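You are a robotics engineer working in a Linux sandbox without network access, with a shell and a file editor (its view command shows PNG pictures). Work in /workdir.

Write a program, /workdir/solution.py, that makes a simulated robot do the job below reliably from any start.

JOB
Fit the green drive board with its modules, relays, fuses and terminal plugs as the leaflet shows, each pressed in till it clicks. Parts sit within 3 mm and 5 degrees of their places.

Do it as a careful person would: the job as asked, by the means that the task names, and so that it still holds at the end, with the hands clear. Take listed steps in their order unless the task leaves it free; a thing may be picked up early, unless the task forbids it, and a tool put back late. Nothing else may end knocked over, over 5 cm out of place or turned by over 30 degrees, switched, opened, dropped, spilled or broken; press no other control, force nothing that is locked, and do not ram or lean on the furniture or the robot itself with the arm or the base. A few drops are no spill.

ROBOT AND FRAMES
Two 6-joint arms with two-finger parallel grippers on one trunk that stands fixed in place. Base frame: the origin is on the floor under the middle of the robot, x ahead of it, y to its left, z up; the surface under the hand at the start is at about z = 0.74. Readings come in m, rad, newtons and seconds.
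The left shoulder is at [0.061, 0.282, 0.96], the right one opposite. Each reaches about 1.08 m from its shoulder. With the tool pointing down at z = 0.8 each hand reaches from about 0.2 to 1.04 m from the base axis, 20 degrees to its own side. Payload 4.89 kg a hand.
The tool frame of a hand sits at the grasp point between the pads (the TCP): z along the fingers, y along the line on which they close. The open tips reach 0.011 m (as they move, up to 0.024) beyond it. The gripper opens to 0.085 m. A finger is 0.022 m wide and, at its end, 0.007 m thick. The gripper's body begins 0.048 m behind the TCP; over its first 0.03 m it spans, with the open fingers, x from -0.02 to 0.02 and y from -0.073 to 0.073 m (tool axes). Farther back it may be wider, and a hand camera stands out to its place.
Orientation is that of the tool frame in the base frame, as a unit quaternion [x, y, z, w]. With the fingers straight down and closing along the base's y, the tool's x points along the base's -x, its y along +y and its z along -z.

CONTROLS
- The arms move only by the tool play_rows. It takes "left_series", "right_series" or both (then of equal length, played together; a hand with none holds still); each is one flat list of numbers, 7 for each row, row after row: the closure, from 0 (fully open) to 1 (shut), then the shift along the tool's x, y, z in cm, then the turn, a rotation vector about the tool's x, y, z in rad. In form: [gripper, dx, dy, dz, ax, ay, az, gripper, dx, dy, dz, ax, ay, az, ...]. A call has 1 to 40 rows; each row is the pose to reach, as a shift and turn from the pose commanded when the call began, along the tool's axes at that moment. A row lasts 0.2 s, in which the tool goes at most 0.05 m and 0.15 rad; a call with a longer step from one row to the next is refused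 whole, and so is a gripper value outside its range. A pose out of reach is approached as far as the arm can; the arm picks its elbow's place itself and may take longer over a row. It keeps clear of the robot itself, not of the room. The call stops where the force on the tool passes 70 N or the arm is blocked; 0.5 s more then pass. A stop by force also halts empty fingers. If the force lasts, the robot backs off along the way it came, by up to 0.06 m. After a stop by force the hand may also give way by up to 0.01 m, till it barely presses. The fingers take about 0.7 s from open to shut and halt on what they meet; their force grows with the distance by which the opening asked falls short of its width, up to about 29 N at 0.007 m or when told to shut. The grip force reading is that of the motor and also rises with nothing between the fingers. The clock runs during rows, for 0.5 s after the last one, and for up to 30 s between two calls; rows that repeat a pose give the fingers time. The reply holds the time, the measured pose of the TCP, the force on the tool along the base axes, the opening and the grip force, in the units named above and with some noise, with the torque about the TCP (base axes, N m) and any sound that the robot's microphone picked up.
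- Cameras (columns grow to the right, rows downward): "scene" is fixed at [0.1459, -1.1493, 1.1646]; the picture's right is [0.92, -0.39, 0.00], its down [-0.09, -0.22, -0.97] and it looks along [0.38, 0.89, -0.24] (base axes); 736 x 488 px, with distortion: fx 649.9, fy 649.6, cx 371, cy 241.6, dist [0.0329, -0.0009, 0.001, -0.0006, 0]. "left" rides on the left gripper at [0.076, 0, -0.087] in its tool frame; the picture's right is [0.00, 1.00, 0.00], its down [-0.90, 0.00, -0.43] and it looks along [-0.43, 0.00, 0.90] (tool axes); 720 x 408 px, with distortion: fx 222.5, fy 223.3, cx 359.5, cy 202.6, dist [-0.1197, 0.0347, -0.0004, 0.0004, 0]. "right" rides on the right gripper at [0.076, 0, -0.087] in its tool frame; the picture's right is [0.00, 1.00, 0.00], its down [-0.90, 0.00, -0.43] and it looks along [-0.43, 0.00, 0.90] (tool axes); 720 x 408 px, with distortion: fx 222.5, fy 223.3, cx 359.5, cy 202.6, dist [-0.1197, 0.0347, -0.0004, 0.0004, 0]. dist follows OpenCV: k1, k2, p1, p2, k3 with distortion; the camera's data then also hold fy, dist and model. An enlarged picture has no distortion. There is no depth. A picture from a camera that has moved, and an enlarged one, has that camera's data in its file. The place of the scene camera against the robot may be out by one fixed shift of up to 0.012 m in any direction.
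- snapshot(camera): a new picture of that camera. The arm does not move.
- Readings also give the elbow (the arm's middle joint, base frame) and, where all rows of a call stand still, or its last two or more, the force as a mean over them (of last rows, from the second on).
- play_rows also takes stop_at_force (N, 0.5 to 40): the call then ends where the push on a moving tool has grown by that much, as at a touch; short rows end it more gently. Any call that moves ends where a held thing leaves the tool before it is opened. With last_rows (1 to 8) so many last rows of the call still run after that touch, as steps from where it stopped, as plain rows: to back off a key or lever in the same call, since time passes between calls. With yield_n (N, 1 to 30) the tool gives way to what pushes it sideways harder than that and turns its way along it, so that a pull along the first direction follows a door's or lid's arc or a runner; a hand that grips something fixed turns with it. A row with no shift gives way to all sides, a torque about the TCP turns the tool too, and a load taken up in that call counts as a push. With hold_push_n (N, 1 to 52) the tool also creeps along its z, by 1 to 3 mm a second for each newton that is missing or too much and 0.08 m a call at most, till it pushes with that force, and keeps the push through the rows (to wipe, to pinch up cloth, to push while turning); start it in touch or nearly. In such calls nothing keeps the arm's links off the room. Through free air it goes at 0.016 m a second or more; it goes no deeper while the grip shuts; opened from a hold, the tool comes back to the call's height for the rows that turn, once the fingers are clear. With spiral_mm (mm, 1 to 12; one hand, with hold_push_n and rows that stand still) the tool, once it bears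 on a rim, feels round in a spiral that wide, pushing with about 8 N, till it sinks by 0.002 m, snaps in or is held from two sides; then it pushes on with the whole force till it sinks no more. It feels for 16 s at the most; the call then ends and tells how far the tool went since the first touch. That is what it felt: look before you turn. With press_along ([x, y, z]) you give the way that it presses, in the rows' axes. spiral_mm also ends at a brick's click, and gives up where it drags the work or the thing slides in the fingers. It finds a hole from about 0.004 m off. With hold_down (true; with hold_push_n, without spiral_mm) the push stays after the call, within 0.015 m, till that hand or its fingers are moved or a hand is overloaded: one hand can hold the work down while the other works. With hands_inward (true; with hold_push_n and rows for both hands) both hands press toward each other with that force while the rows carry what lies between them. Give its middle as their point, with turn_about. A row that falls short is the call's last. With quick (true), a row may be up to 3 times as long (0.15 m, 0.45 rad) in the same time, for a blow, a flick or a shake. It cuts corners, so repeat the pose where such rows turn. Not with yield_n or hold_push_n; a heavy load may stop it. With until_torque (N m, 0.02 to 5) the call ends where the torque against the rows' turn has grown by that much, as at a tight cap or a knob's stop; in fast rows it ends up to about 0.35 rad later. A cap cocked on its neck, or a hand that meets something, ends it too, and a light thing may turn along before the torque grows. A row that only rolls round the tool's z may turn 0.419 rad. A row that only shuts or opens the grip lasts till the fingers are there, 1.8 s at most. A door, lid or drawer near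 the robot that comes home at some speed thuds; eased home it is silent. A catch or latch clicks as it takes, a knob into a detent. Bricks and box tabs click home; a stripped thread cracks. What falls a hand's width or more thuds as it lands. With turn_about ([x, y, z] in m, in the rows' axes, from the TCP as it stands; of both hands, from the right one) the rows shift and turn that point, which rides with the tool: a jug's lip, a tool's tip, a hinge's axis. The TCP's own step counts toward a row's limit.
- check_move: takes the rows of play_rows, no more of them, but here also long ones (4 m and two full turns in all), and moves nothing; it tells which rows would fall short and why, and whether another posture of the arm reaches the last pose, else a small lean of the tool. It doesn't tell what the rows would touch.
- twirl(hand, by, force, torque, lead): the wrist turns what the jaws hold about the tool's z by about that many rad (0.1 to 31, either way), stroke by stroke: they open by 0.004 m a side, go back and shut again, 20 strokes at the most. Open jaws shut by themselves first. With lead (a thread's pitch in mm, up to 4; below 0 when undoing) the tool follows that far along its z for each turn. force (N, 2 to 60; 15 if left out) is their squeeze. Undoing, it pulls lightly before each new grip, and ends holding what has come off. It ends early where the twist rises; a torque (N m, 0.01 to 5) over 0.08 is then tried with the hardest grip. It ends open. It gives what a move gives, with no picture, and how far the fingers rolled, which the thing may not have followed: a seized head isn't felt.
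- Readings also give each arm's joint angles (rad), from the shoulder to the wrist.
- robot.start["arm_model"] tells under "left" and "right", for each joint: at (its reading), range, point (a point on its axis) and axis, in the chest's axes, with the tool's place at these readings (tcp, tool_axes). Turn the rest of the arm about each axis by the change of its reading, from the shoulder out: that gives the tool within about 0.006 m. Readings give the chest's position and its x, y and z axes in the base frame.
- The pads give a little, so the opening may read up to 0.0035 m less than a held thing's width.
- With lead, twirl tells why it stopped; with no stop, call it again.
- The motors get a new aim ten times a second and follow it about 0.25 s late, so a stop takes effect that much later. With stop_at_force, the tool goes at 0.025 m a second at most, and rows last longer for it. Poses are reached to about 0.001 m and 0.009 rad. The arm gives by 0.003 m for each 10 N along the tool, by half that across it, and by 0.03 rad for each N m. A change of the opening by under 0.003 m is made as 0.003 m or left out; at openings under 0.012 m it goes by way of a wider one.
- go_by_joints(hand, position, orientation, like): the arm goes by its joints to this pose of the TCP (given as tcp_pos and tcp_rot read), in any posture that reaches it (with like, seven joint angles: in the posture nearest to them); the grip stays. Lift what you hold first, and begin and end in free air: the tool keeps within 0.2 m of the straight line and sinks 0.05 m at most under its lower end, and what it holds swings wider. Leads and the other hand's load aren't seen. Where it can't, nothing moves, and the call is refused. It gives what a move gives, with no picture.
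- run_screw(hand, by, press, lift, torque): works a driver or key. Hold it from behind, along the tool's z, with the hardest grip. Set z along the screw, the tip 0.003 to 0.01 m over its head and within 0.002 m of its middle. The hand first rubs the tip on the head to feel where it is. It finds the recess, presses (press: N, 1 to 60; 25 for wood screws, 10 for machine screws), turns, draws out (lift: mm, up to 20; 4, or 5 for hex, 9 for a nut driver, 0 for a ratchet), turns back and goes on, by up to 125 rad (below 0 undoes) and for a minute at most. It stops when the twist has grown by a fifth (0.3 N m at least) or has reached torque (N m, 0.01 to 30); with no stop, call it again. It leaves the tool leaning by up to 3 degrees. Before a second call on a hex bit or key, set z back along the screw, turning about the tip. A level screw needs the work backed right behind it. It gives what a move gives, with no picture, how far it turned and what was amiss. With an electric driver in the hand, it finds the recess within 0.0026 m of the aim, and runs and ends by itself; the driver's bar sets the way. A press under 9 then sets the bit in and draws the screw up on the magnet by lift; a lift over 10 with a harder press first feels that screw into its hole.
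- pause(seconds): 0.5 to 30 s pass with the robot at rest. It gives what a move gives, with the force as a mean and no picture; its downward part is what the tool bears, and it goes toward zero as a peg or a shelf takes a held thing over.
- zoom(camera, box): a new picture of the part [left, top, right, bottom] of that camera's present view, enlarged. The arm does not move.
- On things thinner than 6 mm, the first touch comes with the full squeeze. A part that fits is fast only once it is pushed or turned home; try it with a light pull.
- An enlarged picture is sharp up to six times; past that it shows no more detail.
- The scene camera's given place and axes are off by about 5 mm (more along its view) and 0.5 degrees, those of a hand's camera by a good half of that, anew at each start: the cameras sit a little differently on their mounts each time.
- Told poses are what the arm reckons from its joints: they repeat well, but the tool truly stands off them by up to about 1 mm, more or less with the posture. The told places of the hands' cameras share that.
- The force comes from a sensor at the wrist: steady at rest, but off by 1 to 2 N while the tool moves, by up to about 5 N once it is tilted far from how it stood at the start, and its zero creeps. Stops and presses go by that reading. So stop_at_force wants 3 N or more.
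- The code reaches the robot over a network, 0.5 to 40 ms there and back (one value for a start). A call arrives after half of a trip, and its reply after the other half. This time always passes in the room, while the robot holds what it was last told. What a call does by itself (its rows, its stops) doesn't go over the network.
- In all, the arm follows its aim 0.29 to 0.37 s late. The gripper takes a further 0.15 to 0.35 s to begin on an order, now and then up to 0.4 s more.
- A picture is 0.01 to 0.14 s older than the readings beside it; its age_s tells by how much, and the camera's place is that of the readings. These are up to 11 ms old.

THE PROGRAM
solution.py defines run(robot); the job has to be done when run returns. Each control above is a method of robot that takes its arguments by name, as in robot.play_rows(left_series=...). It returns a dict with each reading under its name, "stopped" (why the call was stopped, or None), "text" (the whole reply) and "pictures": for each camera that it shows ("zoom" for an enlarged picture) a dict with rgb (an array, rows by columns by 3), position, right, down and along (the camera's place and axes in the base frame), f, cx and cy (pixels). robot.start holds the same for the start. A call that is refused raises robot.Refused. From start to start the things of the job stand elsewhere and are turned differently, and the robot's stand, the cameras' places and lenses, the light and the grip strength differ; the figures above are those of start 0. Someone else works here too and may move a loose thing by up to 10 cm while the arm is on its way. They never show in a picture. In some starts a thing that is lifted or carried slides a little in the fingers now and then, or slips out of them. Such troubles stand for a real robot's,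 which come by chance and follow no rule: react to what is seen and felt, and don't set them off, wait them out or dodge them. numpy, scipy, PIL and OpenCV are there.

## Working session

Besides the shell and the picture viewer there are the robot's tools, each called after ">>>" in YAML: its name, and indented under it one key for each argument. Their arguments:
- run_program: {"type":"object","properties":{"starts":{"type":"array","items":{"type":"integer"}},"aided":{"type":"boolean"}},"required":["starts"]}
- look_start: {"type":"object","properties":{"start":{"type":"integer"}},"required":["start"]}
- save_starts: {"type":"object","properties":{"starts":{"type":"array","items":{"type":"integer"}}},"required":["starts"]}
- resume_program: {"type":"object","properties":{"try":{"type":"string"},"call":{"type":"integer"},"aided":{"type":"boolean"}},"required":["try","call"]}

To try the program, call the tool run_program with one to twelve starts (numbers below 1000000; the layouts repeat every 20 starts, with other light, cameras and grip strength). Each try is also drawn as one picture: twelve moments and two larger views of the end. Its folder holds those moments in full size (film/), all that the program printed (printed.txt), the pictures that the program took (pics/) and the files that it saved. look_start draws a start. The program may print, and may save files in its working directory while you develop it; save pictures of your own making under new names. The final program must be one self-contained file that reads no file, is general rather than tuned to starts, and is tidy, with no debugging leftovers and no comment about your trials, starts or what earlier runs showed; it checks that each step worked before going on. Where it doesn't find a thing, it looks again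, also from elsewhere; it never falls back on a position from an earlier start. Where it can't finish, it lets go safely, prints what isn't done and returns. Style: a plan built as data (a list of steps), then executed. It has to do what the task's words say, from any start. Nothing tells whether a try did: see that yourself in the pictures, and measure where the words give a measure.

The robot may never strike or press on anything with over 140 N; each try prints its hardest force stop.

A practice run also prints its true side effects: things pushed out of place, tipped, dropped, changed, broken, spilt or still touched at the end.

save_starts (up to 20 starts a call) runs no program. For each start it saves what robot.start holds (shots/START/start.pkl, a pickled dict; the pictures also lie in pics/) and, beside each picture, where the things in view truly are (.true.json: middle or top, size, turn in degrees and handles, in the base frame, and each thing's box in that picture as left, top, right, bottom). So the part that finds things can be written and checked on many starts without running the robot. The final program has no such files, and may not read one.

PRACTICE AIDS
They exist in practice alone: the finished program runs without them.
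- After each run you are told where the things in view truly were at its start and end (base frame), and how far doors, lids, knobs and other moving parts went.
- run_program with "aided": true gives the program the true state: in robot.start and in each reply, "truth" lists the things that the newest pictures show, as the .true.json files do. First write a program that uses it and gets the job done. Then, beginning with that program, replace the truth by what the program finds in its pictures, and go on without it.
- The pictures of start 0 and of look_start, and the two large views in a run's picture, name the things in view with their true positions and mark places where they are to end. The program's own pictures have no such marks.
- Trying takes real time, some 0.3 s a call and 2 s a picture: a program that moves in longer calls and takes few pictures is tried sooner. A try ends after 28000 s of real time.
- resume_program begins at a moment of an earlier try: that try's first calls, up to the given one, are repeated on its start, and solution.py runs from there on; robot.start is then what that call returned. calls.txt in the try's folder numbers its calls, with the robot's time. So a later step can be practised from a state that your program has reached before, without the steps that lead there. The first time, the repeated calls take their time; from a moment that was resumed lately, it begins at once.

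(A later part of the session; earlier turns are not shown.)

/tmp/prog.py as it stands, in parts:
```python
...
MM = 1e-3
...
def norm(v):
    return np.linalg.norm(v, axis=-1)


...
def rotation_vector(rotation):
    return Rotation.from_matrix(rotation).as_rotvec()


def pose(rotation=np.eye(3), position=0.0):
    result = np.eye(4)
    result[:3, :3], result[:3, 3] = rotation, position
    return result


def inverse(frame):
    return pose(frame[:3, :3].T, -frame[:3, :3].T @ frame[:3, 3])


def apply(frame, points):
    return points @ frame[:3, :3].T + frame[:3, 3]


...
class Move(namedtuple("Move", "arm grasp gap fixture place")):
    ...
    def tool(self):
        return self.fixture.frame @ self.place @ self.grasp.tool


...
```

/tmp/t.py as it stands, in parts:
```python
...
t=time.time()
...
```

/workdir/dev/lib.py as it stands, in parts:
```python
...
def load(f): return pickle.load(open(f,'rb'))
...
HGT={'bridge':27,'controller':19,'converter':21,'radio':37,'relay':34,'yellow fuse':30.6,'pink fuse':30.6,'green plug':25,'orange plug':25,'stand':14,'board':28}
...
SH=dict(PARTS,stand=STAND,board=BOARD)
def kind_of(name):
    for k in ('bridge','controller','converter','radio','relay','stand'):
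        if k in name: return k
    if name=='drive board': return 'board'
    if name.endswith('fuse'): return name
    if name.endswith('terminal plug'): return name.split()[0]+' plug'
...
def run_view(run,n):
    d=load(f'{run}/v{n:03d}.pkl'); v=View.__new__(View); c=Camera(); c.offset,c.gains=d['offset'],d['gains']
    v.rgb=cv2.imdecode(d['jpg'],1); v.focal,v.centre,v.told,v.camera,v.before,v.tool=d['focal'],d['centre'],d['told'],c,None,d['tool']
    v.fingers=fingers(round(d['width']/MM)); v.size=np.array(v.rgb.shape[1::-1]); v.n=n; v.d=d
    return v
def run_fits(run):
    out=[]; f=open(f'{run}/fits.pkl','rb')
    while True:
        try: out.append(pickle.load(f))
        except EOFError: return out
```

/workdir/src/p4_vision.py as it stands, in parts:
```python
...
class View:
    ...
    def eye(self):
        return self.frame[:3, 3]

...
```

```bash
cd /workdir/dev; cat > t_told.py <<'EOF'
from lib import *
for run in sorted(glob.glob('/workdir/runs/'+sys.argv[1])):
    M={}; out=[]
    for n in range(1,len(glob.glob(run+'/v*.pkl'))+1):
        d=load(f'{run}/v{n:03d}.pkl'); M.setdefault(d['side'],[]).append((n,d['who'],inverse(d['tool'])@d['told'],d['tool']))
    for side,L in M.items():
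        m0=L[0][2]; t=np.array([m[:3,3]-m0[:3,3] for _,_,m,_ in L])*1e3; r=np.array([rotation_vector(m[:3,:3]@m0[:3,:3].T) for _,_,m,_ in L])*1e3
        t-=t.mean(0); r-=r.mean(0); A=np.linalg.lstsq(r,t,rcond=None)[0]
        g=np.array([np.r_[T[2,:3],T[0,:3],T[1,:3],1] for *_,T in L]); B=np.linalg.lstsq(g,t,rcond=None)[0]; C=np.linalg.lstsq(g,r,rcond=None)[0]
        print(run[-6:],side,'sd t',t.std(0).round(2),'sd r',r.std(0).round(2),'resid|r',(t-r@A).std(0).round(2),'resid|axes',(t-g@B).std(0).round(2),(r-g@C).std(0).round(2)); print(A.T.round(3).tolist())
print(L[5][3],L[5][2])
EOF
python3 t_told.py '016_*[01]'; cat /workdir/runs/016_start1/pics/*.json 2>/dev/null | head -30; ls /workdir/runs/016_start1/pics | head
```

```text
start0 left sd t [0.25 0.22 0.2 ] sd r [1.   0.93 0.81] resid|r [0.22 0.2  0.17] resid|axes [0.15 0.17 0.16] [0.78 0.86 0.72]
[[-0.021, -0.131, 0.033], [0.078, -0.004, 0.054], [-0.025, -0.081, 0.064]]
start0 right sd t [0.37 0.24 0.21] sd r [0.94 0.84 0.78] resid|r [0.35 0.2  0.19] resid|axes [0.16 0.17 0.17] [0.8  0.79 0.74]
[[0.098, -0.069, -0.088], [0.121, -0.043, 0.056], [-0.027, -0.081, -0.003]]
start1 left sd t [0.22 0.28 0.18] sd r [1.   1.04 0.83] resid|r [0.22 0.22 0.17] resid|axes [0.17 0.19 0.16] [0.75 0.7  0.74]
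[[-0.039, -0.026, 0.026], [0.067, -0.124, 0.112], [0.008, -0.059, -0.05]]
start1 right sd t [0.41 0.26 0.22] sd r [0.93 0.99 0.88] resid|r [0.37 0.2  0.22] resid|axes [0.17 0.17 0.18] [0.7  0.76 0.74]
[[-0.154, -0.029, 0.066], [0.149, -0.066, 0.107], [0.007, -0.037, 0.015]]
[[-0.8261 -0.5635  0.0012  0.7604]
 [-0.5635  0.8261 -0.0038  0.0905]
 [ 0.0012 -0.0038 -1.      0.8999]
 [ 0.      0.      0.      1.    ]] [[ 0.0002 -0.9022 -0.4314  0.0768]
 [ 1.      0.0002  0.0001  0.0001]
 [-0.     -0.4314  0.9022 -0.0879]
 [ 0.      0.      0.      1.    ]]
{"position": [0.556, 0.4514, 1.1255], "right": [-0.0001, 1.0, 0.0003], "down": [0.902, 0.0, 0.4316], "along": [0.4316, 0.0003, -0.902], "f": 222.5, "cx": 359.5, "cy": 202.6, "fy": 223.3, "dist": [-0.1197, 0.0347, -0.0004, 0.0004, 0], "model": "radial", "age_s": 0.048}{"position": [0.4992, -0.1796, 1.1344], "right": [-0.0009, 1.0, 0.0003], "down": [0.9027, 0.0006, 0.4303], "along": [0.4303, 0.0006, -0.9027], "f": 222.5, "cx": 359.5, "cy": 202.6, "fy": 223.3, "dist": [-0.1197, 0.0347, -0.0004, 0.0004, 0], "model": "radial", "age_s": 0.044}{"position": [0.0101, 0.6332, 1.2166], "right": [-0.5908, -0.8068, 0.0], "down": [-0.2883, 0.2111, -0.934], "along": [0.7535, -0.5518, -0.3574], "f": 649.9, "cx": 371.0, "cy": 241.6, "fy": 649.6, "dist": [0.0329, -0.0009, 0.001, -0.0006, 0], "model": "radial", "age_s": 0.106}{"position": [0.7599, 0.2201, 1.14], "right": [-0.0004, 1.0, 0.0003], "down": [0.9021, 0.0001, 0.4315], "along": [0.4315, 0.0005, -0.9021], "f": 327.5, "cx": 360.5, "cy": 305.7, "age_s": 0.038}{"position": [0.5804, 0.2203, 1.139], "right": [0.0003, 1.0, 0.0001], "down": [0.9021, -0.0004, 0.4315], "along": [0.4315, -0.0001, -0.9021], "f": 326.2, "cx": 360.5, "cy": 306.8, "age_s": 0.045}{"position": [0.3799, 0.2197, 1.1395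], "right": [0.0001, 1.0, 0.0], "down": [0.9021, -0.0001, 0.4316], "along": [0.4316, -0.0, -0.9021], "f": 326.8, "cx": 359.7, "cy": 305.5, "age_s": 0.03}{"position": [0.7596, -0.2799, 1.1404], "right": [-0.0005, 1.0, 0.0007], "down": [0.9028, 0.0001, 0.4302], "along": [0.4302, 0.0009, -0.9028], "f": 327.5, "cx": 360.5, "cy": 305.7, "age_s": 0.033}{"position": [0.5799, -0.2806, 1.1406], "right": [-0.0001, 1.0, 0.0006], "down": [0.9025, -0.0003, 0.4306], "along": [0.4306, 0.0007, -0.9025], "f": 327.5, "cx": 360.5, "cy": 305.7, "age_s": 0.041}{"position": [0.3798, -0.2797, 1.1408], "right": [-0.0002, 1.0, 0.0004], "down": [0.9026, 0.0, 0.4307], "along": [0.4307, 0.0005, -0.9026], "f": 327.5, "cx": 360.5, "cy": 305.7, "age_s": 0.035}{"position": [0.7616, 0.154, 0.9756], "right": [0.9464, -0.3228, -0.0011], "down": [-0.2912, -0.8553, 0.4287], "along": [-0.1393, -0.4055, -0.9035], "f": 351.6, "cx": 359.6, "cy": 229.6, "age_s": 0.023}{"position": [0.6943, 0.0971, 0.9875], "right": [0.5655, 0.8248, 0.0035], "down": [0.7444, -0.5121, 0.4286], "along": [0.3552, -0.2397, -0.9035], "f": 339.8, "cx": 361.3, "cy": 309.3, "age_s": 0.033}{"position": [0.6968, 0.0477, 0.9879], "right": [-0.5637, 0.826, -0.0038], "down": [0.7447, 0.5102, 0.4303], "along": [0.3573, 0.2397, -0.9026], "f": 338.9, "cx": 360.5, "cy": 309.8, "age_s": 0.047}{"position": [0.7636, -0.0146, 0.9747], "right": [-0.947, -0.3211, -0.0032], "down": [-0.2908, 0.8536, 0.4322], "along": [-0.1361, 0.4103, -0.9018], "f": 352.5, "cx": 360.5, "cy": 229.6, "age_s": 0.04}{"position": [0.7614, 0.1587, 0.976], "right": [0.9464, -0.323, 0.0038], "down": [-0.2933, -0.8543, 0.4292], "along": [-0.1354, -0.4072, -0.9032], "f": 351.6, "cx": 361.4, "cy": 229.5, "age_s": 0.041}{"position": [0.6975, 0.0981, 0.9927], "right": [0.5681, 0.8229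, 0.0001], "down": [0.7431, -0.513, 0.4298], "along": [0.3538, -0.2441, -0.9029], "f": 338.9, "cx": 360.5, "cy": 309.0, "age_s": 0.048}{"position": [0.6966, 0.0488, 0.9937], "right": [-0.5639, 0.8258, -0.0017], "down": [0.7445, 0.5093, 0.4317], "along": [0.3574, 0.2422, -0.902], "f": 339.8, "cx": 359.7, "cy": 310.2, "age_s": 0.024}{"position": [0.763, -0.014, 0.9787], "right": [-0.9456, -0.3253, -0.0007], "down": [-0.2935, 0.8524, 0.4326], "along": [-0.1402, 0.4093, -0.9016], "f": 350.7, "cx": 360.5, "cy": 229.4, "age_s": 0.051}{"position": [0.7329, 0.0288, 1.0104], "right": [-0.9999, -0.0134, -0.0016], "down": [-0.0129, 0.917, 0.3987], "along": [-0.0039, 0.3986, -0.9171], "f": 365.9, "cx": 364.2, "cy": 305.1, "age_s": 0.029}{"position": [0.6041, 0.0601, 0.9798], "right": [-0.1007, 0.9949, 0.0021], "down": [0.7227, 0.0717, 0.6874], "along": [0.6837, 0.0708, -0.7263], "f": 366.9, "cx": 363.4, "cy": 304.5, "age_s": 0.038}{"position": [0.5626, 0.5712, 0.9451], "right": [-0.0971, 0.9953, 0.0009], "down": [0.8987, 0.0873, 0.4299], "along": [0.4278, 0.0426, -0.9029], "f": 287.3, "cx": 364.2, "cy": 289.8, "age_s": 0.035}{"position": [0.5389, 0.8217, 0.9417], "right": [0.8919, 0.4522, -0.004], "down": [0.3467, -0.6779, 0.6482], "along": [0.2905, -0.5796, -0.7614], "f": 886.2, "cx": 368.7, "cy": 325.6, "age_s": 0.051}{"position": [0.5561, 0.1799, 0.9467], "right": [0.8904, 0.4549, 0.0088], "down": [0.4063, -0.8036, 0.4349], "along": [0.2049, -0.3837, -0.9004], "f": 289.5, "cx": 362.7, "cy": 292.0, "age_s": 0.025}{"position": [0.4499, 0.1371, 0.9423], "right": [-0.0998, 0.995, 0.0045], "down": [0.7574, 0.0731, 0.6488], "along": [0.6453, 0.0682, -0.7609], "f": 891.3, "cx": 370.8, "cy": 326.3, "age_s": 0.032}{"position": [0.5595, 0.0747, 0.9188], "right": [-0.9823, 0.187, 0.0014], "down":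 [0.1698, 0.8889, 0.4256], "along": [0.0783, 0.4182, -0.905], "f": 1048.9, "cx": 372.4, "cy": 220.3, "age_s": 0.046}{"position": [0.7262, 0.1195, 0.9277], "right": [-0.0151, 0.9999, -0.0003], "down": [0.9016, 0.0138, 0.4324], "along": [0.4323, 0.0062, -0.9017], "f": 595.4, "cx": 367.9, "cy": 90.5, "age_s": 0.028}{"position": [0.7262, 0.1195, 0.9277], "right": [-0.0151, 0.9999, -0.0003], "down": [0.9016, 0.0138, 0.4324], "along": [0.4323, 0.0062, -0.9017], "f": 460.4, "cx": 366.5, "cy": 213.6, "age_s": 0.041}{"position": [0.7328, 0.1174, 1.0151], "right": [0.9999, 0.011, 0.0], "down": [0.0101, -0.9175, 0.3976], "along": [0.0044, -0.3976, -0.9175], "f": 365.0, "cx": 363.4, "cy": 305.8, "age_s": 0.04}{"position": [0.6045, 0.0864, 0.9851], "right": [0.1038, 0.9946, 0.003], "down": [0.7237, -0.0776, 0.6857], "along": [0.6822, -0.069, -0.7279], "f": 366.9, "cx": 363.4, "cy": 304.5, "age_s": 0.02}{"position": [0.4855, 0.0666, 0.9464], "right": [0.1037, 0.9946, 0.0024], "down": [0.8951, -0.0944, 0.4357], "along": [0.4336, -0.0429, -0.9], "f": 287.3, "cx": 362.6, "cy": 289.8, "age_s": 0.052}{"position": [0.4637, -0.0475, 0.9442], "right": [-0.8913, 0.4534, 0.0005], "down": [0.3462, 0.6801, 0.6463], "along": [0.2927, 0.5762, -0.763], "f": 891.3, "cx": 366.6, "cy": 324.0, "age_s": 0.029}{"position": [0.452, 0.0947, 0.9191], "right": [0.4101, 0.912, 0.0035], "down": [0.8247, -0.3725, 0.4257], "along": [0.3895, -0.1718, -0.9049], "f": 1040.4, "cx": 374.8, "cy": 227.6, "age_s": 0.051}{"position": [0.8134, 0.1212, 0.9234], "right": [0.0093, -1.0, 0.0009], "down": [-0.9029, -0.0079, 0.4298], "along": [-0.4298, -0.0049, -0.9029], "f": 656.7, "cx": 368.5, "cy": 69.0, "age_s": 0.043}{"position": [0.8134, 0.1212, 0.9234], "right": [0.0093, -1.0, 0.0009], "down": [-0.9029, -0.008, 0.4298], "along":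 [-0.4298, -0.0049, -0.9029], "f": 449.7, "cx": 362.7, "cy": 208.9, "age_s": 0.032}{"position": [0.7331, 0.1193, 1.0161], "right": [1.0, 0.0083, 0.001], "down": [0.0072, -0.9159, 0.4015], "along": [0.0042, -0.4015, -0.9159], "f": 365.9, "cx": 364.2, "cy": 304.3, "age_s": 0.043}{"position": [0.604, 0.0864, 0.9848], "right": [0.1015, 0.9948, -0.0022], "down": [0.7201, -0.072, 0.6901], "along": [0.6864, -0.0716, -0.7237], "f": 365.9, "cx": 362.4, "cy": 304.2, "age_s": 0.046}{"position": [0.7613, 0.3716, 0.9475], "right": [0.1016, 0.9948, 0.0057], "down": [0.896, -0.094, 0.434], "along": [0.4323, -0.0391, -0.9008], "f": 291.4, "cx": 365.0, "cy": 291.4, "age_s": 0.024}{"position": [0.7406, 0.2562, 0.9426], "right": [-0.8912, 0.4536, 0.0014], "down": [0.3471, 0.68, 0.6458], "along": [0.292, 0.576, -0.7635], "f": 891.3, "cx": 366.6, "cy": 326.3, "age_s": 0.021}{"position": [0.6941, 0.4093, 0.8676], "right": [0.3793, 0.9253, 0.0021], "down": [0.5035, -0.2083, 0.8384], "along": [0.7763, -0.3169, -0.5449], "f": 860.9, "cx": 370.6, "cy": 425.5, "age_s": 0.052}{"position": [0.8095, 0.3827, 0.9438], "right": [0.9856, 0.1695, 0.004], "down": [0.1681, -0.9802, 0.1038], "along": [0.0215, -0.1017, -0.9946], "f": 670.1, "cx": 370.4, "cy": 108.3, "age_s": 0.038}{"position": [0.8095, 0.3827, 0.9439], "right": [0.9856, 0.1695, 0.004], "down": [0.1682, -0.9802, 0.1039], "along": [0.0215, -0.1017, -0.9946], "f": 501.3, "cx": 364.2, "cy": 142.5, "age_s": 0.051}{"position": [0.8093, 0.3886, 0.9535], "right": [0.9843, 0.1764, 0.0008], "down": [0.1593, -0.8902, 0.4268], "along": [0.0761, -0.42, -0.9043], "f": 289.5, "cx": 364.2, "cy": 292.0, "age_s": 0.043}{"position": [0.6929, 0.3795, 0.9491], "right": [0.1978, 0.9803, 0.0028], "down": [0.7463, -0.1525, 0.6479], "along": [0.6355, -0.126, -0.7617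], "f": 886.2, "cx": 368.7, "cy": 325.6, "age_s": 0.03}{"position": [0.7933, 0.4713, 0.8484], "right": [0.9832, 0.1822, 0.0009], "down": [0.0731, -0.399, 0.914], "along": [0.1669, -0.8986, -0.4057], "f": 789.7, "cx": 368.0, "cy": 410.6, "age_s": 0.032}{"position": [0.8375, 0.3833, 0.94], "right": [0.9857, -0.1683, -0.001], "down": [-0.1652, -0.9688, 0.1846], "along": [-0.0321, -0.1818, -0.9828], "f": 653.1, "cx": 370.2, "cy": 65.0, "age_s": 0.033}{"position": [0.8375, 0.3833, 0.94], "right": [0.9857, -0.1683, -0.001], "down": [-0.1651, -0.9688, 0.1846], "along": [-0.0321, -0.1818, -0.9828], "f": 514.6, "cx": 365.7, "cy": 186.7, "age_s": 0.036}{"position": [0.828, 0.3745, 0.9547], "right": [0.9977, 0.0683, -0.0023], "down": [0.0625, -0.9002, 0.4308], "along": [0.0273, -0.43, -0.9025], "f": 289.0, "cx": 363.4, "cy": 291.8, "age_s": 0.047}{"position": [0.7108, 0.3768, 0.9509], "right": [0.2945, 0.9557, 0.0023], "down": [0.7263, -0.2254, 0.6493], "along": [0.6211, -0.1894, -0.7605], "f": 886.2, "cx": 368.7, "cy": 325.6, "age_s": 0.034}{"position": [0.9052, 0.3261, 0.9181], "right": [-0.182, -0.9833, -0.004], "down": [-0.8891, 0.1628, 0.4278], "along": [-0.4201, 0.0814, -0.9039], "f": 999.7, "cx": 369.5, "cy": 196.7, "age_s": 0.048}{"position": [0.6885, 0.0426, 0.9231], "right": [-1.0, -0.0082, 0.0004], "down": [-0.0072, 0.9024, 0.4307], "along": [-0.0039, 0.4307, -0.9025], "f": 656.4, "cx": 370.2, "cy": 34.3, "age_s": 0.035}{"position": [0.6885, 0.0426, 0.9231], "right": [-1.0, -0.0082, 0.0004], "down": [-0.0072, 0.9024, 0.4307], "along": [-0.0039, 0.4307, -0.9025], "f": 449.7, "cx": 367.6, "cy": 207.7, "age_s": 0.048}{"position": [0.7323, 0.028, 1.0233], "right": [-0.9999, -0.0086, -0.0053], "down": [-0.01, 0.916, 0.4009], "along": [0.0013, 0.4009, -0.9161], "f": 365.0, "cx":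 363.4, "cy": 305.8, "age_s": 0.042}{"position": [0.6047, 0.0592, 0.9933], "right": [-0.1083, 0.9941, -0.0015], "down": [0.7228, 0.0798, 0.6864], "along": [0.6825, 0.0733, -0.7272], "f": 366.9, "cx": 363.4, "cy": 304.5, "age_s": 0.021}{"position": [0.4559, 0.0046, 0.9496], "right": [-0.1032, 0.9947, -0.0003], "down": [0.8949, 0.093, 0.4364], "along": [0.4341, 0.0448, -0.8998], "f": 287.2, "cx": 365.5, "cy": 289.8, "age_s": 0.037}{"position": [0.4315, 0.1165, 0.9462], "right": [0.8881, 0.4597, 0.0022], "down": [0.3482, -0.6755, 0.6499], "along": [0.3004, -0.5764, -0.76], "f": 891.3, "cx": 366.6, "cy": 326.3, "age_s": 0.035}{"position": [0.4185, 0.024, 0.918], "right": [0.2568, 0.9665, 0.0008], "down": [0.8738, -0.2326, 0.4271], "along": [0.413, -0.109, -0.9042], "f": 1012.9, "cx": 369.6, "cy": 222.2, "age_s": 0.037}{"position": [0.8072, 0.1464, 0.9278], "right": [0.9999, 0.0141, -0.004], "down": [0.0145, -0.9006, 0.4346], "along": [0.0025, -0.4346, -0.9006], "f": 612.2, "cx": 367.9, "cy": 96.7, "age_s": 0.039}{"position": [0.8072, 0.1464, 0.9278], "right": [0.9999, 0.0142, -0.0041], "down": [0.0145, -0.9006, 0.4346], "along": [0.0025, -0.4346, -0.9006], "f": 456.8, "cx": 361.6, "cy": 221.4, "age_s": 0.049}{"position": [0.7319, 0.1187, 1.0238], "right": [1.0, 0.0059, 0.0037], "down": [0.0039, -0.9177, 0.3973], "along": [0.0058, -0.3972, -0.9177], "f": 365.9, "cx": 364.2, "cy": 304.3, "age_s": 0.027}{"position": [0.604, 0.0866, 0.9928], "right": [0.1028, 0.9947, 0.0004], "down": [0.7217, -0.0749, 0.6882], "along": [0.6846, -0.0704, -0.7256], "f": 366.9, "cx": 363.4, "cy": 304.5, "age_s": 0.039}{"position": [0.6458, -0.1196, 0.9501], "right": [0.0065, 1.0, -0.0015], "down": [0.9013, -0.0052, 0.4331], "along": [0.4331, -0.0041, -0.9013], "f": 298.1, "cx": 369.0, "cy": 291.3,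 "age_s": 0.046}{"position": [0.6361, -0.2381, 0.9462], "right": [-0.9299, 0.3677, -0.0014], "down": [0.278, 0.7055, 0.6519], "along": [0.2407, 0.6058, -0.7583], "f": 913.6, "cx": 371.1, "cy": 329.1, "age_s": 0.042}{"position": [0.6482, -0.054, 0.9182], "right": [0.8902, 0.4556, -0.0005], "down": [0.4105, -0.8016, 0.4347], "along": [0.1977, -0.3871, -0.9006], "f": 1047.5, "cx": 387.1, "cy": 229.9, "age_s": 0.034}{"position": [0.7477, 0.1457, 0.9303], "right": [0.9999, 0.0159, 0.003], "down": [0.0131, -0.903, 0.4294], "along": [0.0096, -0.4293, -0.9031], "f": 643.7, "cx": 383.0, "cy": 97.5, "age_s": 0.036}{"position": [0.7477, 0.1457, 0.9303], "right": [0.9999, 0.016, 0.003], "down": [0.0131, -0.903, 0.4294], "along": [0.0096, -0.4293, -0.9031], "f": 478.1, "cx": 370.4, "cy": 223.5, "age_s": 0.046}{"position": [0.7324, 0.1186, 1.0226], "right": [1.0, 0.0078, -0.0047], "down": [0.0091, -0.9169, 0.3992], "along": [-0.0011, -0.3992, -0.9169], "f": 372.7, "cx": 365.2, "cy": 305.2, "age_s": 0.02}{"position": [0.604, 0.0869, 0.9933], "right": [0.0977, 0.9952, -0.0013], "down": [0.719, -0.0697, 0.6914], "along": [0.6881, -0.0684, -0.7224], "f": 373.7, "cx": 368.1, "cy": 308.2, "age_s": 0.042}{"position": [0.7967, -0.0535, 0.9537], "right": [0.0921, 0.9958, 0.0025], "down": [0.8999, -0.0842, 0.4279], "along": [0.4263, -0.0372, -0.9038], "f": 296.3, "cx": 368.1, "cy": 292.0, "age_s": 0.034}{"position": [0.7717, -0.1601, 0.9453], "right": [-0.8918, 0.4523, -0.0031], "down": [0.3414, 0.6776, 0.6515], "along": [0.2969, 0.58, -0.7587], "f": 907.6, "cx": 377.6, "cy": 328.5, "age_s": 0.046}{"position": [0.8875, -0.1045, 0.9181], "right": [-0.6887, -0.7251, -0.0006], "down": [-0.6534, 0.6204, 0.4338], "along": [-0.3142, 0.2992, -0.901], "f": 1070.8, "cx": 385.2, "cy": 196.1, "age_s": 0.043}{"position":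 [0.855, -0.1345, 0.9233], "right"< truncated 8075 characters >: 0.022}{"position": [0.6198, -0.0437, 0.923], "right": [0.7659, 0.6428, 0.0175], "down": [0.5906, -0.714, 0.376], "along": [0.2542, -0.2776, -0.9264], "f": 1109.5, "cx": 394.0, "cy": 218.9, "age_s": 0.019}{"position": [0.6201, -0.0274, 0.927], "right": [0.7653, 0.6437, -0.0019], "down": [0.5982, -0.7101, 0.3713], "along": [0.2377, -0.2854, -0.9285], "f": 786.8, "cx": 387.0, "cy": 70.5, "age_s": 0.022}{"position": [0.6201, -0.0274, 0.927], "right": [0.7653, 0.6437, -0.0019], "down": [0.5982, -0.7101, 0.3714], "along": [0.2377, -0.2854, -0.9285], "f": 484.5, "cx": 369.2, "cy": 254.8, "age_s": 0.049}{"position": [0.6414, -0.054, 0.9413], "right": [0.7658, 0.6431, 0.0041], "down": [0.5784, -0.6916, 0.4325], "along": [0.281, -0.3288, -0.9016], "f": 297.5, "cx": 366.7, "cy": 293.1, "age_s": 0.034}{"position": [0.5468, -0.1181, 0.9369], "right": [-0.32, 0.9474, -0.0026], "down": [0.7222, 0.2457, 0.6466], "along": [0.6132, 0.205, -0.7628], "f": 907.6, "cx": 377.6, "cy": 328.5, "age_s": 0.041}{"position": [0.743, -0.1755, 0.8541], "right": [-0.7682, -0.6401, -0.0102], "down": [-0.286, 0.329, 0.8999], "along": [-0.5727, 0.6943, -0.4359], "f": 907.1, "cx": 382.0, "cy": 458.1, "age_s": 0.032}{"position": [0.7185, -0.1346, 0.9493], "right": [0.0025, -1.0, -0.0036], "down": [-0.9095, -0.0008, -0.4158], "along": [0.4158, 0.0043, -0.9095], "f": 781.6, "cx": 387.0, "cy": 112.1, "age_s": 0.04}{"position": [0.7185, -0.1346, 0.9494], "right": [0.0025, -1.0, -0.0036], "down": [-0.9096, -0.0007, -0.4157], "along": [0.4157, 0.0043, -0.9096], "f": 514.9, "cx": 372.4, "cy": 75.0, "age_s": 0.042}{"position": [0.7056, -0.1346, 0.9444], "right": [0.0027, -1.0, -0.0025], "down": [-0.8605, -0.001, -0.5093], "along": [0.5093, 0.0036, -0.8605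], "f": 781.6, "cx": 387.0, "cy": 112.1, "age_s": 0.036}{"position": [0.7056, -0.1346, 0.9444], "right": [0.0027, -1.0, -0.0026], "down": [-0.8605, -0.001, -0.5094], "along": [0.5094, 0.0036, -0.8605], "f": 501.3, "cx": 372.2, "cy": 55.8, "age_s": 0.021}{"position": [0.7078, -0.1336, 0.9445], "right": [-0.004, -1.0, 0.004], "down": [-0.8647, 0.0015, -0.5023], "along": [0.5023, -0.0055, -0.8647], "f": 781.6, "cx": 387.0, "cy": 112.1, "age_s": 0.049}{"position": [0.7078, -0.1336, 0.9445], "right": [-0.0041, -1.0, 0.004], "down": [-0.8646, 0.0015, -0.5024], "along": [0.5024, -0.0055, -0.8646], "f": 501.3, "cx": 374.8, "cy": 55.6, "age_s": 0.018}{"position": [0.7568, -0.1007, 0.9567], "right": [0.9977, 0.0682, -0.003], "down": [0.0629, -0.9022, 0.4269], "along": [0.0264, -0.4261, -0.9043], "f": 296.8, "cx": 365.8, "cy": 292.8, "age_s": 0.044}{"position": [0.6405, -0.0968, 0.9527], "right": [0.2977, 0.9547, -0.0018], "down": [0.7254, -0.225, 0.6505], "along": [0.6206, -0.1949, -0.7596], "f": 907.6, "cx": 377.6, "cy": 332.6, "age_s": 0.021}{"position": [0.7574, -0.2127, 0.9172], "right": [-0.9997, -0.011, -0.0228], "down": [-0.0202, 0.8876, 0.4601], "along": [0.0151, 0.4604, -0.8876], "f": 1013.6, "cx": 379.3, "cy": 215.3, "age_s": 0.04}{"position": [0.726, 0.1191, 0.9324], "right": [0.0069, -1.0, -0.0041], "down": [-0.8998, -0.008, 0.4362], "along": [-0.4362, 0.0006, -0.8998], "f": 777.6, "cx": 386.9, "cy": 68.3, "age_s": 0.017}{"position": [0.726, 0.1191, 0.9324], "right": [0.0069, -1.0, -0.004], "down": [-0.8998, -0.008, 0.4362], "along": [-0.4362, 0.0006, -0.8999], "f": 487.2, "cx": 369.2, "cy": 220.1, "age_s": 0.02}{"position": [0.7233, 0.1191, 0.9328], "right": [0.0067, -1.0, 0.0003], "down": [-0.9032, -0.0059, 0.4293], "along": [-0.4293, -0.0032, -0.9032], "f": 778.4, "cx":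 386.9, "cy": 70.1, "age_s": 0.039}{"position": [0.7233, 0.1191, 0.9328], "right": [0.0067, -1.0, 0.0004], "down": [-0.9032, -0.0059, 0.4293], "along": [-0.4293, -0.0032, -0.9032], "f": 487.0, "cx": 371.9, "cy": 220.1, "age_s": 0.038}{"position": [0.7323, 0.1176, 1.0232], "right": [1.0, 0.0095, 0.001], "down": [0.0083, -0.9179, 0.3966], "along": [0.0048, -0.3966, -0.918], "f": 372.8, "cx": 367.2, "cy": 304.2, "age_s": 0.038}{"position": [0.6042, 0.0862, 0.9932], "right": [0.098, 0.9952, 0.0013], "down": [0.7241, -0.0722, 0.6859], "along": [0.6828, -0.0663, -0.7277], "f": 373.8, "cx": 366.3, "cy": 304.5, "age_s": 0.04}{"position": [0.6332, -0.1863, 0.9401], "right": [0.0956, 0.9954, 0.0043], "down": [0.8965, -0.088, 0.4341], "along": [0.4325, -0.0376, -0.9009], "f": 296.3, "cx": 368.1, "cy": 291.3, "age_s": 0.022}{"position": [0.6116, -0.3004, 0.9377], "right": [-0.8917, 0.4527, -0.0038], "down": [0.3432, 0.6814, 0.6464], "along": [0.2952, 0.575, -0.763], "f": 913.0, "cx": 375.5, "cy": 329.0, "age_s": 0.029}{"position": [0.6265, -0.3064, 0.8538], "right": [-0.9427, 0.3337, 0.0072], "down": [0.1524, 0.4111, 0.8988], "along": [0.2969, 0.8484, -0.4383], "f": 907.6, "cx": 386.5, "cy": 453.8, "age_s": 0.044}{"position": [0.7187, -0.1355, 0.9494], "right": [-0.005, -1.0, -0.0079], "down": [-0.9093, 0.0078, -0.4161], "along": [0.4162, 0.0051, -0.9093], "f": 781.6, "cx": 387.0, "cy": 110.2, "age_s": 0.033}{"position": [0.7188, -0.1355, 0.9495], "right": [-0.0051, -1.0, -0.0079], "down": [-0.9093, 0.0079, -0.4161], "along": [0.4162, 0.0051, -0.9093], "f": 514.9, "cx": 372.4, "cy": 73.7, "age_s": 0.028}{"position": [0.7077, -0.1343, 0.9451], "right": [-0.0041, -1.0, 0.001], "down": [-0.8679, 0.003, -0.4966], "along": [0.4965, -0.003, -0.8679], "f": 781.2, "cx": 386.8, "cy": 108.2,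 "age_s": 0.022}{"position": [0.7077, -0.1343, 0.945], "right": [-0.0041, -1.0, 0.001], "down": [-0.868, 0.003, -0.4965], "along": [0.4965, -0.003, -0.868], "f": 503.5, "cx": 373.6, "cy": 56.4, "age_s": 0.017}{"position": [0.7084, -0.1352, 0.9448], "right": [-0.0037, -1.0, -0.0059], "down": [-0.866, 0.0061, -0.5], "along": [0.5, 0.0033, -0.866], "f": 781.2, "cx": 386.8, "cy": 108.2, "age_s": 0.018}{"position": [0.7084, -0.1353, 0.9448], "right": [-0.0037, -1.0, -0.0059], "down": [-0.8659, 0.0062, -0.5001], "along": [0.5001, 0.0033, -0.866], "f": 501.3, "cx": 374.8, "cy": 54.5, "age_s": 0.023}{"position": [0.7572, -0.1685, 0.9562], "right": [-0.9976, 0.0699, -0.0006], "down": [0.0629, 0.9004, 0.4306], "along": [0.0306, 0.4295, -0.9026], "f": 296.3, "cx": 368.1, "cy": 293.4, "age_s": 0.036}{"position": [0.6401, -0.1712, 0.9523], "right": [-0.2941, 0.9558, -0.0033], "down": [0.7217, 0.2243, 0.6548], "along": [0.6266, 0.1902, -0.7558], "f": 913.0, "cx": 375.5, "cy": 333.3, "age_s": 0.023}{"position": [0.7582, -0.2107, 0.92], "right": [-0.9999, 0.011, -0.0032], "down": [0.0085, 0.9018, 0.432], "along": [0.0076, 0.432, -0.9018], "f": 1027.1, "cx": 389.2, "cy": 203.7, "age_s": 0.043}{"position": [0.7754, 0.0237, 0.9324], "right": [0.0113, -0.9999, -0.0002], "down": [-0.9021, -0.0102, 0.4314], "along": [-0.4314, -0.0047, -0.9022], "f": 777.6, "cx": 386.9, "cy": 64.6, "age_s": 0.019}{"position": [0.7755, 0.0237, 0.9324], "right": [0.0113, -0.9999, -0.0001], "down": [-0.9021, -0.0102, 0.4314], "along": [-0.4314, -0.0047, -0.9022], "f": 485.2, "cx": 373.2, "cy": 221.3, "age_s": 0.032}{"position": [0.7752, 0.0236, 0.932], "right": [0.0112, -0.9999, -0.0015], "down": [-0.9035, -0.0108, 0.4284], "along": [-0.4284, -0.0034, -0.9036], "f": 777.6, "cx": 386.9, "cy": 64.6, "age_s": 0.037}{"position":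 [0.7752, 0.0236, 0.932], "right": [0.0112, -0.9999, -0.0015], "down": [-0.9036, -0.0108, 0.4284], "along": [-0.4284, -0.0034, -0.9036], "f": 482.0, "cx": 373.0, "cy": 218.8, "age_s": 0.017}{"position": [0.731, 0.1184, 1.0235], "right": [0.9998, 0.0194, -0.0006], "down": [0.0181, -0.9181, 0.396], "along": [0.007, -0.3959, -0.9183], "f": 373.8, "cx": 366.3, "cy": 303.6, "age_s": 0.021}{"position": [0.6043, 0.0869, 0.9933], "right": [0.1036, 0.9946, -0.0007], "down": [0.7226, -0.0748, 0.6872], "along": [0.6834, -0.0717, -0.7265], "f": 373.7, "cx": 366.2, "cy": 305.4, "age_s": 0.025}{"position": [0.6301, 0.2394, 0.9444], "right": [-0.0023, 1.0, 0.002], "down": [0.9023, 0.0012, 0.431], "along": [0.431, 0.0027, -0.9023], "f": 289.0, "cx": 363.4, "cy": 291.0, "age_s": 0.031}{"position": [0.618, 0.3547, 0.9409], "right": [0.9305, 0.3664, 0.002], "down": [0.2782, -0.71, 0.6469], "along": [0.2384, -0.6013, -0.7626], "f": 891.3, "cx": 370.8, "cy": 326.3, "age_s": 0.034}{"position": [0.64, 0.215, 0.9462], "right": [0.7024, -0.7118, 0.0004], "down": [-0.6487, -0.6403, -0.4111], "along": [0.293, 0.2884, -0.9115], "f": 1080.6, "cx": 370.5, "cy": -88.6, "age_s": 0.032}{"position": [0.6342, 0.3595, 0.8548], "right": [0.9394, 0.3427, 0.0002], "down": [0.1425, -0.3909, 0.9093], "along": [0.3118, -0.8542, -0.4161], "f": 844.8, "cx": 370.4, "cy": 35.8, "age_s": 0.047}{"position": [0.6341, 0.3595, 0.8548], "right": [0.9394, 0.3427, 0.0003], "down": [0.1424, -0.391, 0.9093], "along": [0.3117, -0.8542, -0.4162], "f": 403.7, "cx": 364.6, "cy": 336.4, "age_s": 0.022}{"position": [0.6678, 0.2676, 0.9499], "right": [0.9404, 0.3401, 0.0048], "down": [0.3049, -0.8493, 0.4309], "along": [0.1506, -0.4037, -0.9024], "f": 289.0, "cx": 364.9, "cy": 291.1, "age_s": 0.041}{"position": [0.5538, 0.2377, 0.9456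], "right": [0.0191, 0.9998, 0.0019], "down": [0.76, -0.0158, 0.6497], "along": [0.6496, -0.011, -0.7601], "f": 891.3, "cx": 366.6, "cy": 326.3, "age_s": 0.038}{"position": [0.7507, 0.2613, 0.9189], "right": [0.3435, -0.9391, -0.0036], "down": [-0.8489, -0.3121, 0.4263], "along": [-0.4016, -0.1434, -0.9045], "f": 1027.8, "cx": 365.0, "cy": 215.5, "age_s": 0.043}{"position": [0.7266, 0.0237, 0.931], "right": [0.0071, -1.0, 0.0047], "down": [-0.9018, -0.0043, 0.4321], "along": [-0.4321, -0.0073, -0.9018], "f": 826.6, "cx": 370.2, "cy": 52.9, "age_s": 0.022}{"position": [0.7266, 0.0237, 0.931], "right": [0.0071, -1.0, 0.0047], "down": [-0.9018, -0.0044, 0.4321], "along": [-0.4321, -0.0074, -0.9017], "f": 468.2, "cx": 367.8, "cy": 218.5, "age_s": 0.035}{"position": [0.7326, 0.1174, 1.0238], "right": [0.9998, 0.0162, 0.008], "down": [0.0117, -0.9186, 0.395], "along": [0.0137, -0.3948, -0.9187], "f": 365.9, "cx": 366.0, "cy": 304.2, "age_s": 0.041}{"position": [0.6043, 0.0873, 0.9933], "right": [0.1068, 0.9943, -0.0026], "down": [0.724, -0.076, 0.6856], "along": [0.6815, -0.075, -0.728], "f": 366.9, "cx": 363.4, "cy": 302.7, "age_s": 0.043}{"position": [0.7227, 0.2891, 0.9452], "right": [0.0966, 0.9954, 0.0023], "down": [0.8997, -0.0883, 0.4275], "along": [0.4258, -0.0393, -0.9039], "f": 290.7, "cx": 364.2, "cy": 289.0, "age_s": 0.032}{"position": [0.7013, 0.1729, 0.9404], "right": [-0.892, 0.452, -0.0035], "down": [0.3422, 0.6801, 0.6484], "along": [0.2955, 0.5772, -0.7613], "f": 886.2, "cx": 364.5, "cy": 325.6, "age_s": 0.032}{"position": [0.6603, -0.2984, 0.9834], "right": [0.0015, 1.0, 0.0021], "down": [0.9032, -0.0022, 0.4293], "along": [0.4293, 0.0014, -0.9032], "f": 356.0, "cx": 366.7, "cy": 312.9, "age_s": 0.045}{"position": [0.5915, -0.3569, 0.9405], "right": [-0.4774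, 0.8787, -0.0023], "down": [0.6663, 0.3638, 0.6509], "along": [0.5728, 0.3091, -0.7592], "f": 913.0, "cx": 375.5, "cy": 329.0, "age_s": 0.047}{"position": [0.7087, -0.2639, 0.9462], "right": [-0.9754, 0.2204, -0.0035], "down": [0.202, 0.8878, -0.4133], "along": [-0.0881, -0.4039, -0.9105], "f": 1112.9, "cx": 386.5, "cy": -86.6, "age_s": 0.025}{"position": [0.5795, -0.238, 0.8556], "right": [0.5017, 0.8651, 0.0014], "down": [0.3609, -0.2107, 0.9085], "along": [0.7861, -0.4552, -0.4179], "f": 955.6, "cx": 389.9, "cy": 30.4, "age_s": 0.037}{"position": [0.5795, -0.238, 0.8557], "right": [0.5017, 0.8651, 0.0013], "down": [0.3609, -0.2107, 0.9085], "along": [0.7861, -0.4553, -0.4179], "f": 421.3, "cx": 371.5, "cy": 337.7, "age_s": 0.046}{"position": [0.6602, -0.3109, 0.9494], "right": [-0.176, 0.9844, 0.001], "down": [0.8864, 0.158, 0.4351], "along": [0.4281, 0.0775, -0.9003], "f": 296.8, "cx": 367.4, "cy": 293.5, "age_s": 0.018}{"position": [0.6316, -0.198, 0.9468], "right": [0.8565, 0.5161, -0.0069], "down": [0.3977, -0.6514, 0.6462], "along": [0.329, -0.5562, -0.7631], "f": 913.0, "cx": 375.5, "cy": 331.0, "age_s": 0.018}{"position": [0.7369, -0.3267, 0.9364], "right": [-0.4868, -0.8735, 0.0017], "down": [-0.8585, 0.4788, 0.1841], "along": [-0.1616, 0.0882, -0.9829], "f": 1067.1, "cx": 364.9, "cy": 127.3, "age_s": 0.025}{"position": [0.8083, 0.0713, 0.9469], "right": [1.0, 0.0058, -0.0018], "down": [0.0061, -0.9823, 0.1872], "along": [-0.0007, -0.1872, -0.9823], "f": 897.6, "cx": 370.8, "cy": 34.5, "age_s": 0.042}{"position": [0.8083, 0.0713, 0.9469], "right": [1.0, 0.0058, -0.0019], "down": [0.0061, -0.9823, 0.1872], "along": [-0.0008, -0.1872, -0.9823], "f": 481.7, "cx": 364.2, "cy": 172.1, "age_s": 0.035}{"position": [0.7329, 0.1184, 1.0239], "right": [1.0, 0.0071, -0.0012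], "down": [0.007, -0.9169, 0.399], "along": [0.0017, -0.399, -0.9169], "f": 365.9, "cx": 364.2, "cy": 305.1, "age_s": 0.05}{"position": [0.6042, 0.085, 0.9929], "right": [0.0933, 0.9957, 0.0016], "down": [0.7217, -0.0688, 0.6887], "along": [0.6859, -0.0632, -0.725], "f": 365.9, "cx": 364.2, "cy": 305.1, "age_s": 0.022}{"position": [0.6285, 0.1414, 0.9449], "right": [0.1006, 0.995, 0.0008], "down": [0.8956, -0.091, 0.4355], "along": [0.4334, -0.043, -0.9002], "f": 287.8, "cx": 364.8, "cy": 290.0, "age_s": 0.038}{"position": [0.7017, 0.1741, 0.9409], "right": [-0.8925, 0.4511, 0.0054], "down": [0.3464, 0.6777, 0.6487], "along": [0.289, 0.5808, -0.761], "f": 891.3, "cx": 370.8, "cy": 324.2, "age_s": 0.051}{"position": [0.7413, 0.3147, 0.9465], "right": [-0.8646, -0.5024, -0.001], "down": [-0.4565, 0.7864, -0.4162], "along": [0.21, -0.3594, -0.9092], "f": 1081.4, "cx": 367.8, "cy": -98.9, "age_s": 0.05}{"position": [0.6841, 0.1643, 0.8547], "right": [-0.764, 0.6451, -0.0061], "down": [0.2619, 0.3189, 0.9109], "along": [0.5896, 0.6944, -0.4127], "f": 919.0, "cx": 371.1, "cy": 21.9, "age_s": 0.035}{"position": [0.684, 0.1642, 0.8547], "right": [-0.764, 0.6451, -0.0061], "down": [0.262, 0.319, 0.9109], "along": [0.5895, 0.6944, -0.4128], "f": 404.9, "cx": 363.6, "cy": 336.9, "age_s": 0.024}{"position": [0.7473, 0.2381, 0.9497], "right": [-0.7684, 0.64, 0.0018], "down": [0.5769, 0.6914, 0.435], "along": [0.2772, 0.3353, -0.9004], "f": 289.0, "cx": 364.9, "cy": 291.8, "age_s": 0.031}{"position": [0.6521, 0.304, 0.9453], "right": [0.3208, 0.9472, -0.0019], "down": [0.7184, -0.2419, 0.6523], "along": [0.6174, -0.2106, -0.758], "f": 891.3, "cx": 366.6, "cy": 330.5, "age_s": 0.051}{"position": [0.7122, 0.3138, 0.9185], "right": [0.6467, 0.7628, -0.002], "down": [0.6897, -0.5835, 0.4289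], "along": [0.326, -0.2788, -0.9033], "f": 1034.8, "cx": 367.5, "cy": 213.2, "age_s": 0.036}{"position": [0.6763, 0.023, 0.931], "right": [-0.0124, 0.9999, -0.0084], "down": [0.9024, 0.0148, 0.4307], "along": [0.4306, -0.0022, -0.9025], "f": 887.7, "cx": 370.9, "cy": 46.5, "age_s": 0.028}{"position": [0.6763, 0.0231, 0.931], "right": [-0.0123, 0.9999, -0.0083], "down": [0.9024, 0.0147, 0.4306], "along": [0.4306, -0.0022, -0.9025], "f": 464.6, "cx": 362.9, "cy": 221.8, "age_s": 0.031}000_left.json
000_left.png
000_right.json
000_right.png
000_scene.json
000_scene.png
003_zoom.json
003_zoom.png
007_zoom.json
007_zoom.png
```

```bash
cd /workdir/dev; cat > t_told.py <<'EOF'
from lib import *
for run in sorted(glob.glob('/workdir/runs/'+sys.argv[1])):
    M={}
    for n in range(1,len(glob.glob(run+'/v*.pkl'))+1):
        d=load(f'{run}/v{n:03d}.pkl'); M.setdefault(d['side'],[]).append((d['tool'],d['told']))
    for side,L in M.items():
        y=np.concatenate([c[:3,3]-t[:3,3] for t,c in L])*1e3
        s=f'{run[-6:]} {side}'
        for name,f in (('mount',lambda t:t[:3,:3]),('+b',lambda t:np.c_[t[:3,:3],np.eye(3)]),('+rot',lambda t:np.c_[t[:3,:3],np.eye(3),np.cross(np.eye(3),t[:3,:3]@[.076,0,-.087]).T])):
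            A=np.vstack([f(t) for t,c in L]); x=np.linalg.lstsq(A,y,rcond=None)[0]; s+=f' | {name} {x.round(1).tolist()} {(y-A@x).std():.2f}'
        print(s)
EOF
python3 t_told.py '016_*'
```

```text
start0 left | mount [76.4, -0.0, -86.9] 0.21 | +b [76.4, -0.0, -86.7, -0.2, -0.1, 0.2] 0.18 | +rot [76.4, 0.0, -86.7, -0.2, -0.1, 0.2, -0.2, -0.1, 0.3] 0.18
start0 right | mount [76.3, -0.1, -87.6] 0.28 | +b [76.3, 0.0, -86.7, -0.1, -0.3, 0.9] 0.17 | +rot [76.3, -0.0, -86.7, -0.0, -0.3, 0.9, 0.2, -0.7, -0.5] 0.17
start1 left | mount [76.4, 0.0, -86.9] 0.23 | +b [76.3, -0.0, -86.7, -0.2, 0.2, 0.2] 0.19 | +rot [76.3, -0.1, -86.7, -0.2, 0.2, 0.2, 0.1, -0.0, -0.4] 0.19
start1 right | mount [76.4, 0.0, -87.6] 0.31 | +b [76.3, 0.0, -86.7, -0.3, -0.0, 1.0] 0.19 | +rot [76.3, 0.0, -86.7, -0.3, 0.1, 0.9, 0.9, 0.2, 0.0] 0.18
start2 left | mount [76.4, 0.1, -86.9] 0.20 | +b [76.4, 0.0, -86.6, -0.1, 0.1, 0.3] 0.17 | +rot [76.4, -0.1, -86.6, -0.1, 0.1, 0.3, 0.2, -0.2, -1.5] 0.17
start2 right | mount [76.4, 0.0, -87.5] 0.25 | +b [76.3, 0.0, -86.8, -0.3, -0.0, 0.7] 0.18 | +rot [76.3, 0.1, -86.8, -0.2, 0.0, 0.7, 0.2, -0.3, 0.3] 0.18
start3 left | mount [76.2, 0.0, -86.9] 0.17 | +b [76.3, 0.0, -86.6, 0.1, 0.0, 0.3] 0.16 | +rot [76.3, 0.3, -86.6, 0.2, 0.0, 0.3, 0.1, -0.2, 3.3] 0.16
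start3 right | mount [76.2, 0.1, -87.4] 0.24 | +b [76.4, 0.0, -86.7, 0.2, 0.2, 0.8] 0.17 | +rot [76.4, -0.0, -86.7, 0.2, 0.2, 0.8, 0.4, 0.1, -0.1] 0.17
```

```bash
cd /workdir/dev; cat > t_c.py <<'EOF'
from lib import *
for run in sorted(glob.glob('/workdir/runs/'+sys.argv[1])):
    F=run_fits(run); R={'left':[],'right':[]}
    for i,(ns,k,T,w) in enumerate(F):
        if w=='glance' and not (F[i+1][3]=='glance' and F[i+1][0]==ns) or (w=='track' and k=='stand'):
            v=run_view(run,ns[0]); sh=SH[k]; c=apply(T,Z*HGT[k]*5e-4); ts=[np.array(t['centre']) for t in v.d['truth'] if kind_of(t['name'])==k]
            if not ts: continue
            t=min(ts,key=lambda t:norm(t-c))
            if norm(t-c)<0.004: R[v.d['side']].append((v,c,t))
    for side,L in R.items():
        A=[];y=[]
        for v,c,t in L:
            ray=c-v.eye; P=np.c_[np.eye(2),-ray[:2]/ray[2]]
            A.append(P@np.c_[X,Y,Z+v.tool[:3,2],v.tool[:3,0]]); y.append((t-c)[:2]*1e3)
        A=np.vstack(A); y=np.concatenate(y); s=f'{run[-6:]} {side} n{len(L)}'
        for sel in ([0,1],[0,1,2],[0,1,2,3]):
            x=np.linalg.lstsq(A[:,sel],y,rcond=None)[0]; s+=f' | {x.round(1)} {(y-A[:,sel]@x).std():.2f}'
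        print(s)
EOF
python3 t_c.py '016_*'
```

```text
start0 left n9 | [-0.  -0.1] 0.51 | [ 0.  -0.2 -0.2] 0.49 | [-0.1 -0.3  0.4  0.6] 0.33
start0 right n31 | [-0.  -0.3] 0.58 | [ 0.1 -0.3 -0.4] 0.54 | [ 0.3 -0.4 -0.1  0.5] 0.46
start1 left n13 | [ 0.1 -0.1] 0.37 | [ 0.1 -0.1  0.2] 0.36 | [ 0.1 -0.   0.4  0.3] 0.29
start1 right n18 | [ 0.9 -0.9] 0.38 | [ 0.9 -0.9 -0.2] 0.37 | [ 0.8 -0.7 -0.2  0.4] 0.28
start2 left n14 | [-0.2 -0.4] 0.52 | [-0.2 -0.4  0.2] 0.52 | [-0.  -0.4  0.   0.6] 0.34
start2 right n12 | [0.7 0.1] 0.47 | [ 0.7  0.1 -0.2] 0.46 | [ 0.6  0.  -0.   0.3] 0.38
start3 left n6 | [0.  0.8] 0.37 | [0.2 0.8 1.5] 0.31 | [0.1 1.  0.6 0.4] 0.22
start3 right n22 | [-0.2 -0. ] 0.61 | [-0.2 -0.1 -0.5] 0.56 | [-0.1 -0.1 -0.4  0.5] 0.44
```

```bash
cd /workdir/dev; cat t_hold.py; python3 - <<'EOF'
from lib import *
for s in range(20):
    st=load(f'/workdir/shots/{s}/start.pkl'); o=[]
    for side in ('left','right'):
        T=pose(Rotation.from_quat(st[side+'_tcp_rot']).as_matrix(),st[side+'_tcp_pos'])
        o+=list(((np.array(st['pictures'][side]['position'])-apply(T,np.array([76.35,0,-86.7])*MM))*1e3).round(1))
    print(s,*o,end=' | ')
EOF
```

```text
from lib import *
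cases=load('/tmp/hold_cases.pkl'); ims=[]
for r,n,k,T,t,first in cases:
    if not first: continue
    run='/workdir/runs/'+r; v=run_view(run,n); sh=PARTS[k]; axes=v.tool[:3,:3]; g0=-run_view(run,n-1).tool[2,:3]@axes.T
    P=[Patch(v,sh,apply(T,sh.middle),0.016)]
    out=[]
    for g in (-Z,g0):
      for dz in np.arange(0,13,2):
        f=graded(P,refine([v],sh,shifted(T,g*dz*MM),(0.7*MM,1*MM,0.7*MM,0.04,0.03,0.015),(2,1.5,1.2,1,0.8,0.6,0.5),axes=axes))
        c=apply(f.frame,np.array([0,0,HGT[k]*5e-4])); out.append((f,(np.array(t['centre'])-c)@axes*1e3))
    b=max(range(len(out)),key=lambda i:out[i][0].edges-0.05*(i%7>0))
    if out[0][0].edges<0.7 or b:
        print(r[-1],n,k[:9].ljust(9),' '.join('%2.0f'%(f.edges*100) for f,e in out),'|',b,out[0][1].round(1),out[b][1].round(1) if b else '')
        ims.append(label(draw(v,sh,out[b][0].frame),f'{r[-1]} {n}')[:,110:610])
sheet(ims,6,'/workdir/pics/a.png',0.62)
0 -0.1 -0.1 0.1 -0.1 -0.2 0.9 | 1 -0.2 0.0 0.2 -0.3 -0.1 1.1 | 2 0.2 0.1 0.2 -0.3 0.1 0.8 | 3 0.5 0.2 0.1 0.3 0.4 1.2 | 4 -0.6 -0.2 0.3 0.0 -0.4 1.2 | 5 -0.4 -0.2 0.1 -0.1 0.0 1.1 | 6 -0.4 0.3 0.3 -0.1 -0.2 0.9 | 7 0.3 -0.2 0.2 0.4 -0.6 1.0 | 8 -0.2 -0.0 0.0 -0.0 -0.4 1.1 | 9 -0.2 -0.1 0.3 0.0 -0.2 1.2 | 10 -0.3 0.4 0.1 -0.1 -0.1 0.9 | 11 0.3 -0.1 0.3 0.3 0.3 0.9 | 12 -0.0 0.1 0.5 -0.9 0.5 0.7 | 13 -0.1 0.1 0.3 -0.1 -0.2 1.3 | 14 0.4 0.3 0.2 0.5 0.0 0.9 | 15 -0.0 0.2 -0.2 -0.2 0.1 1.1 | 16 0.1 -0.2 0.2 0.7 0.1 1.0 | 17 0.3 0.5 0.2 0.1 0.4 1.3 | 18 -0.3 0.2 0.2 -0.4 -0.1 1.3 | 19 -0.0 0.0 0.5 -0.0 -0.4 1.0 | 
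```

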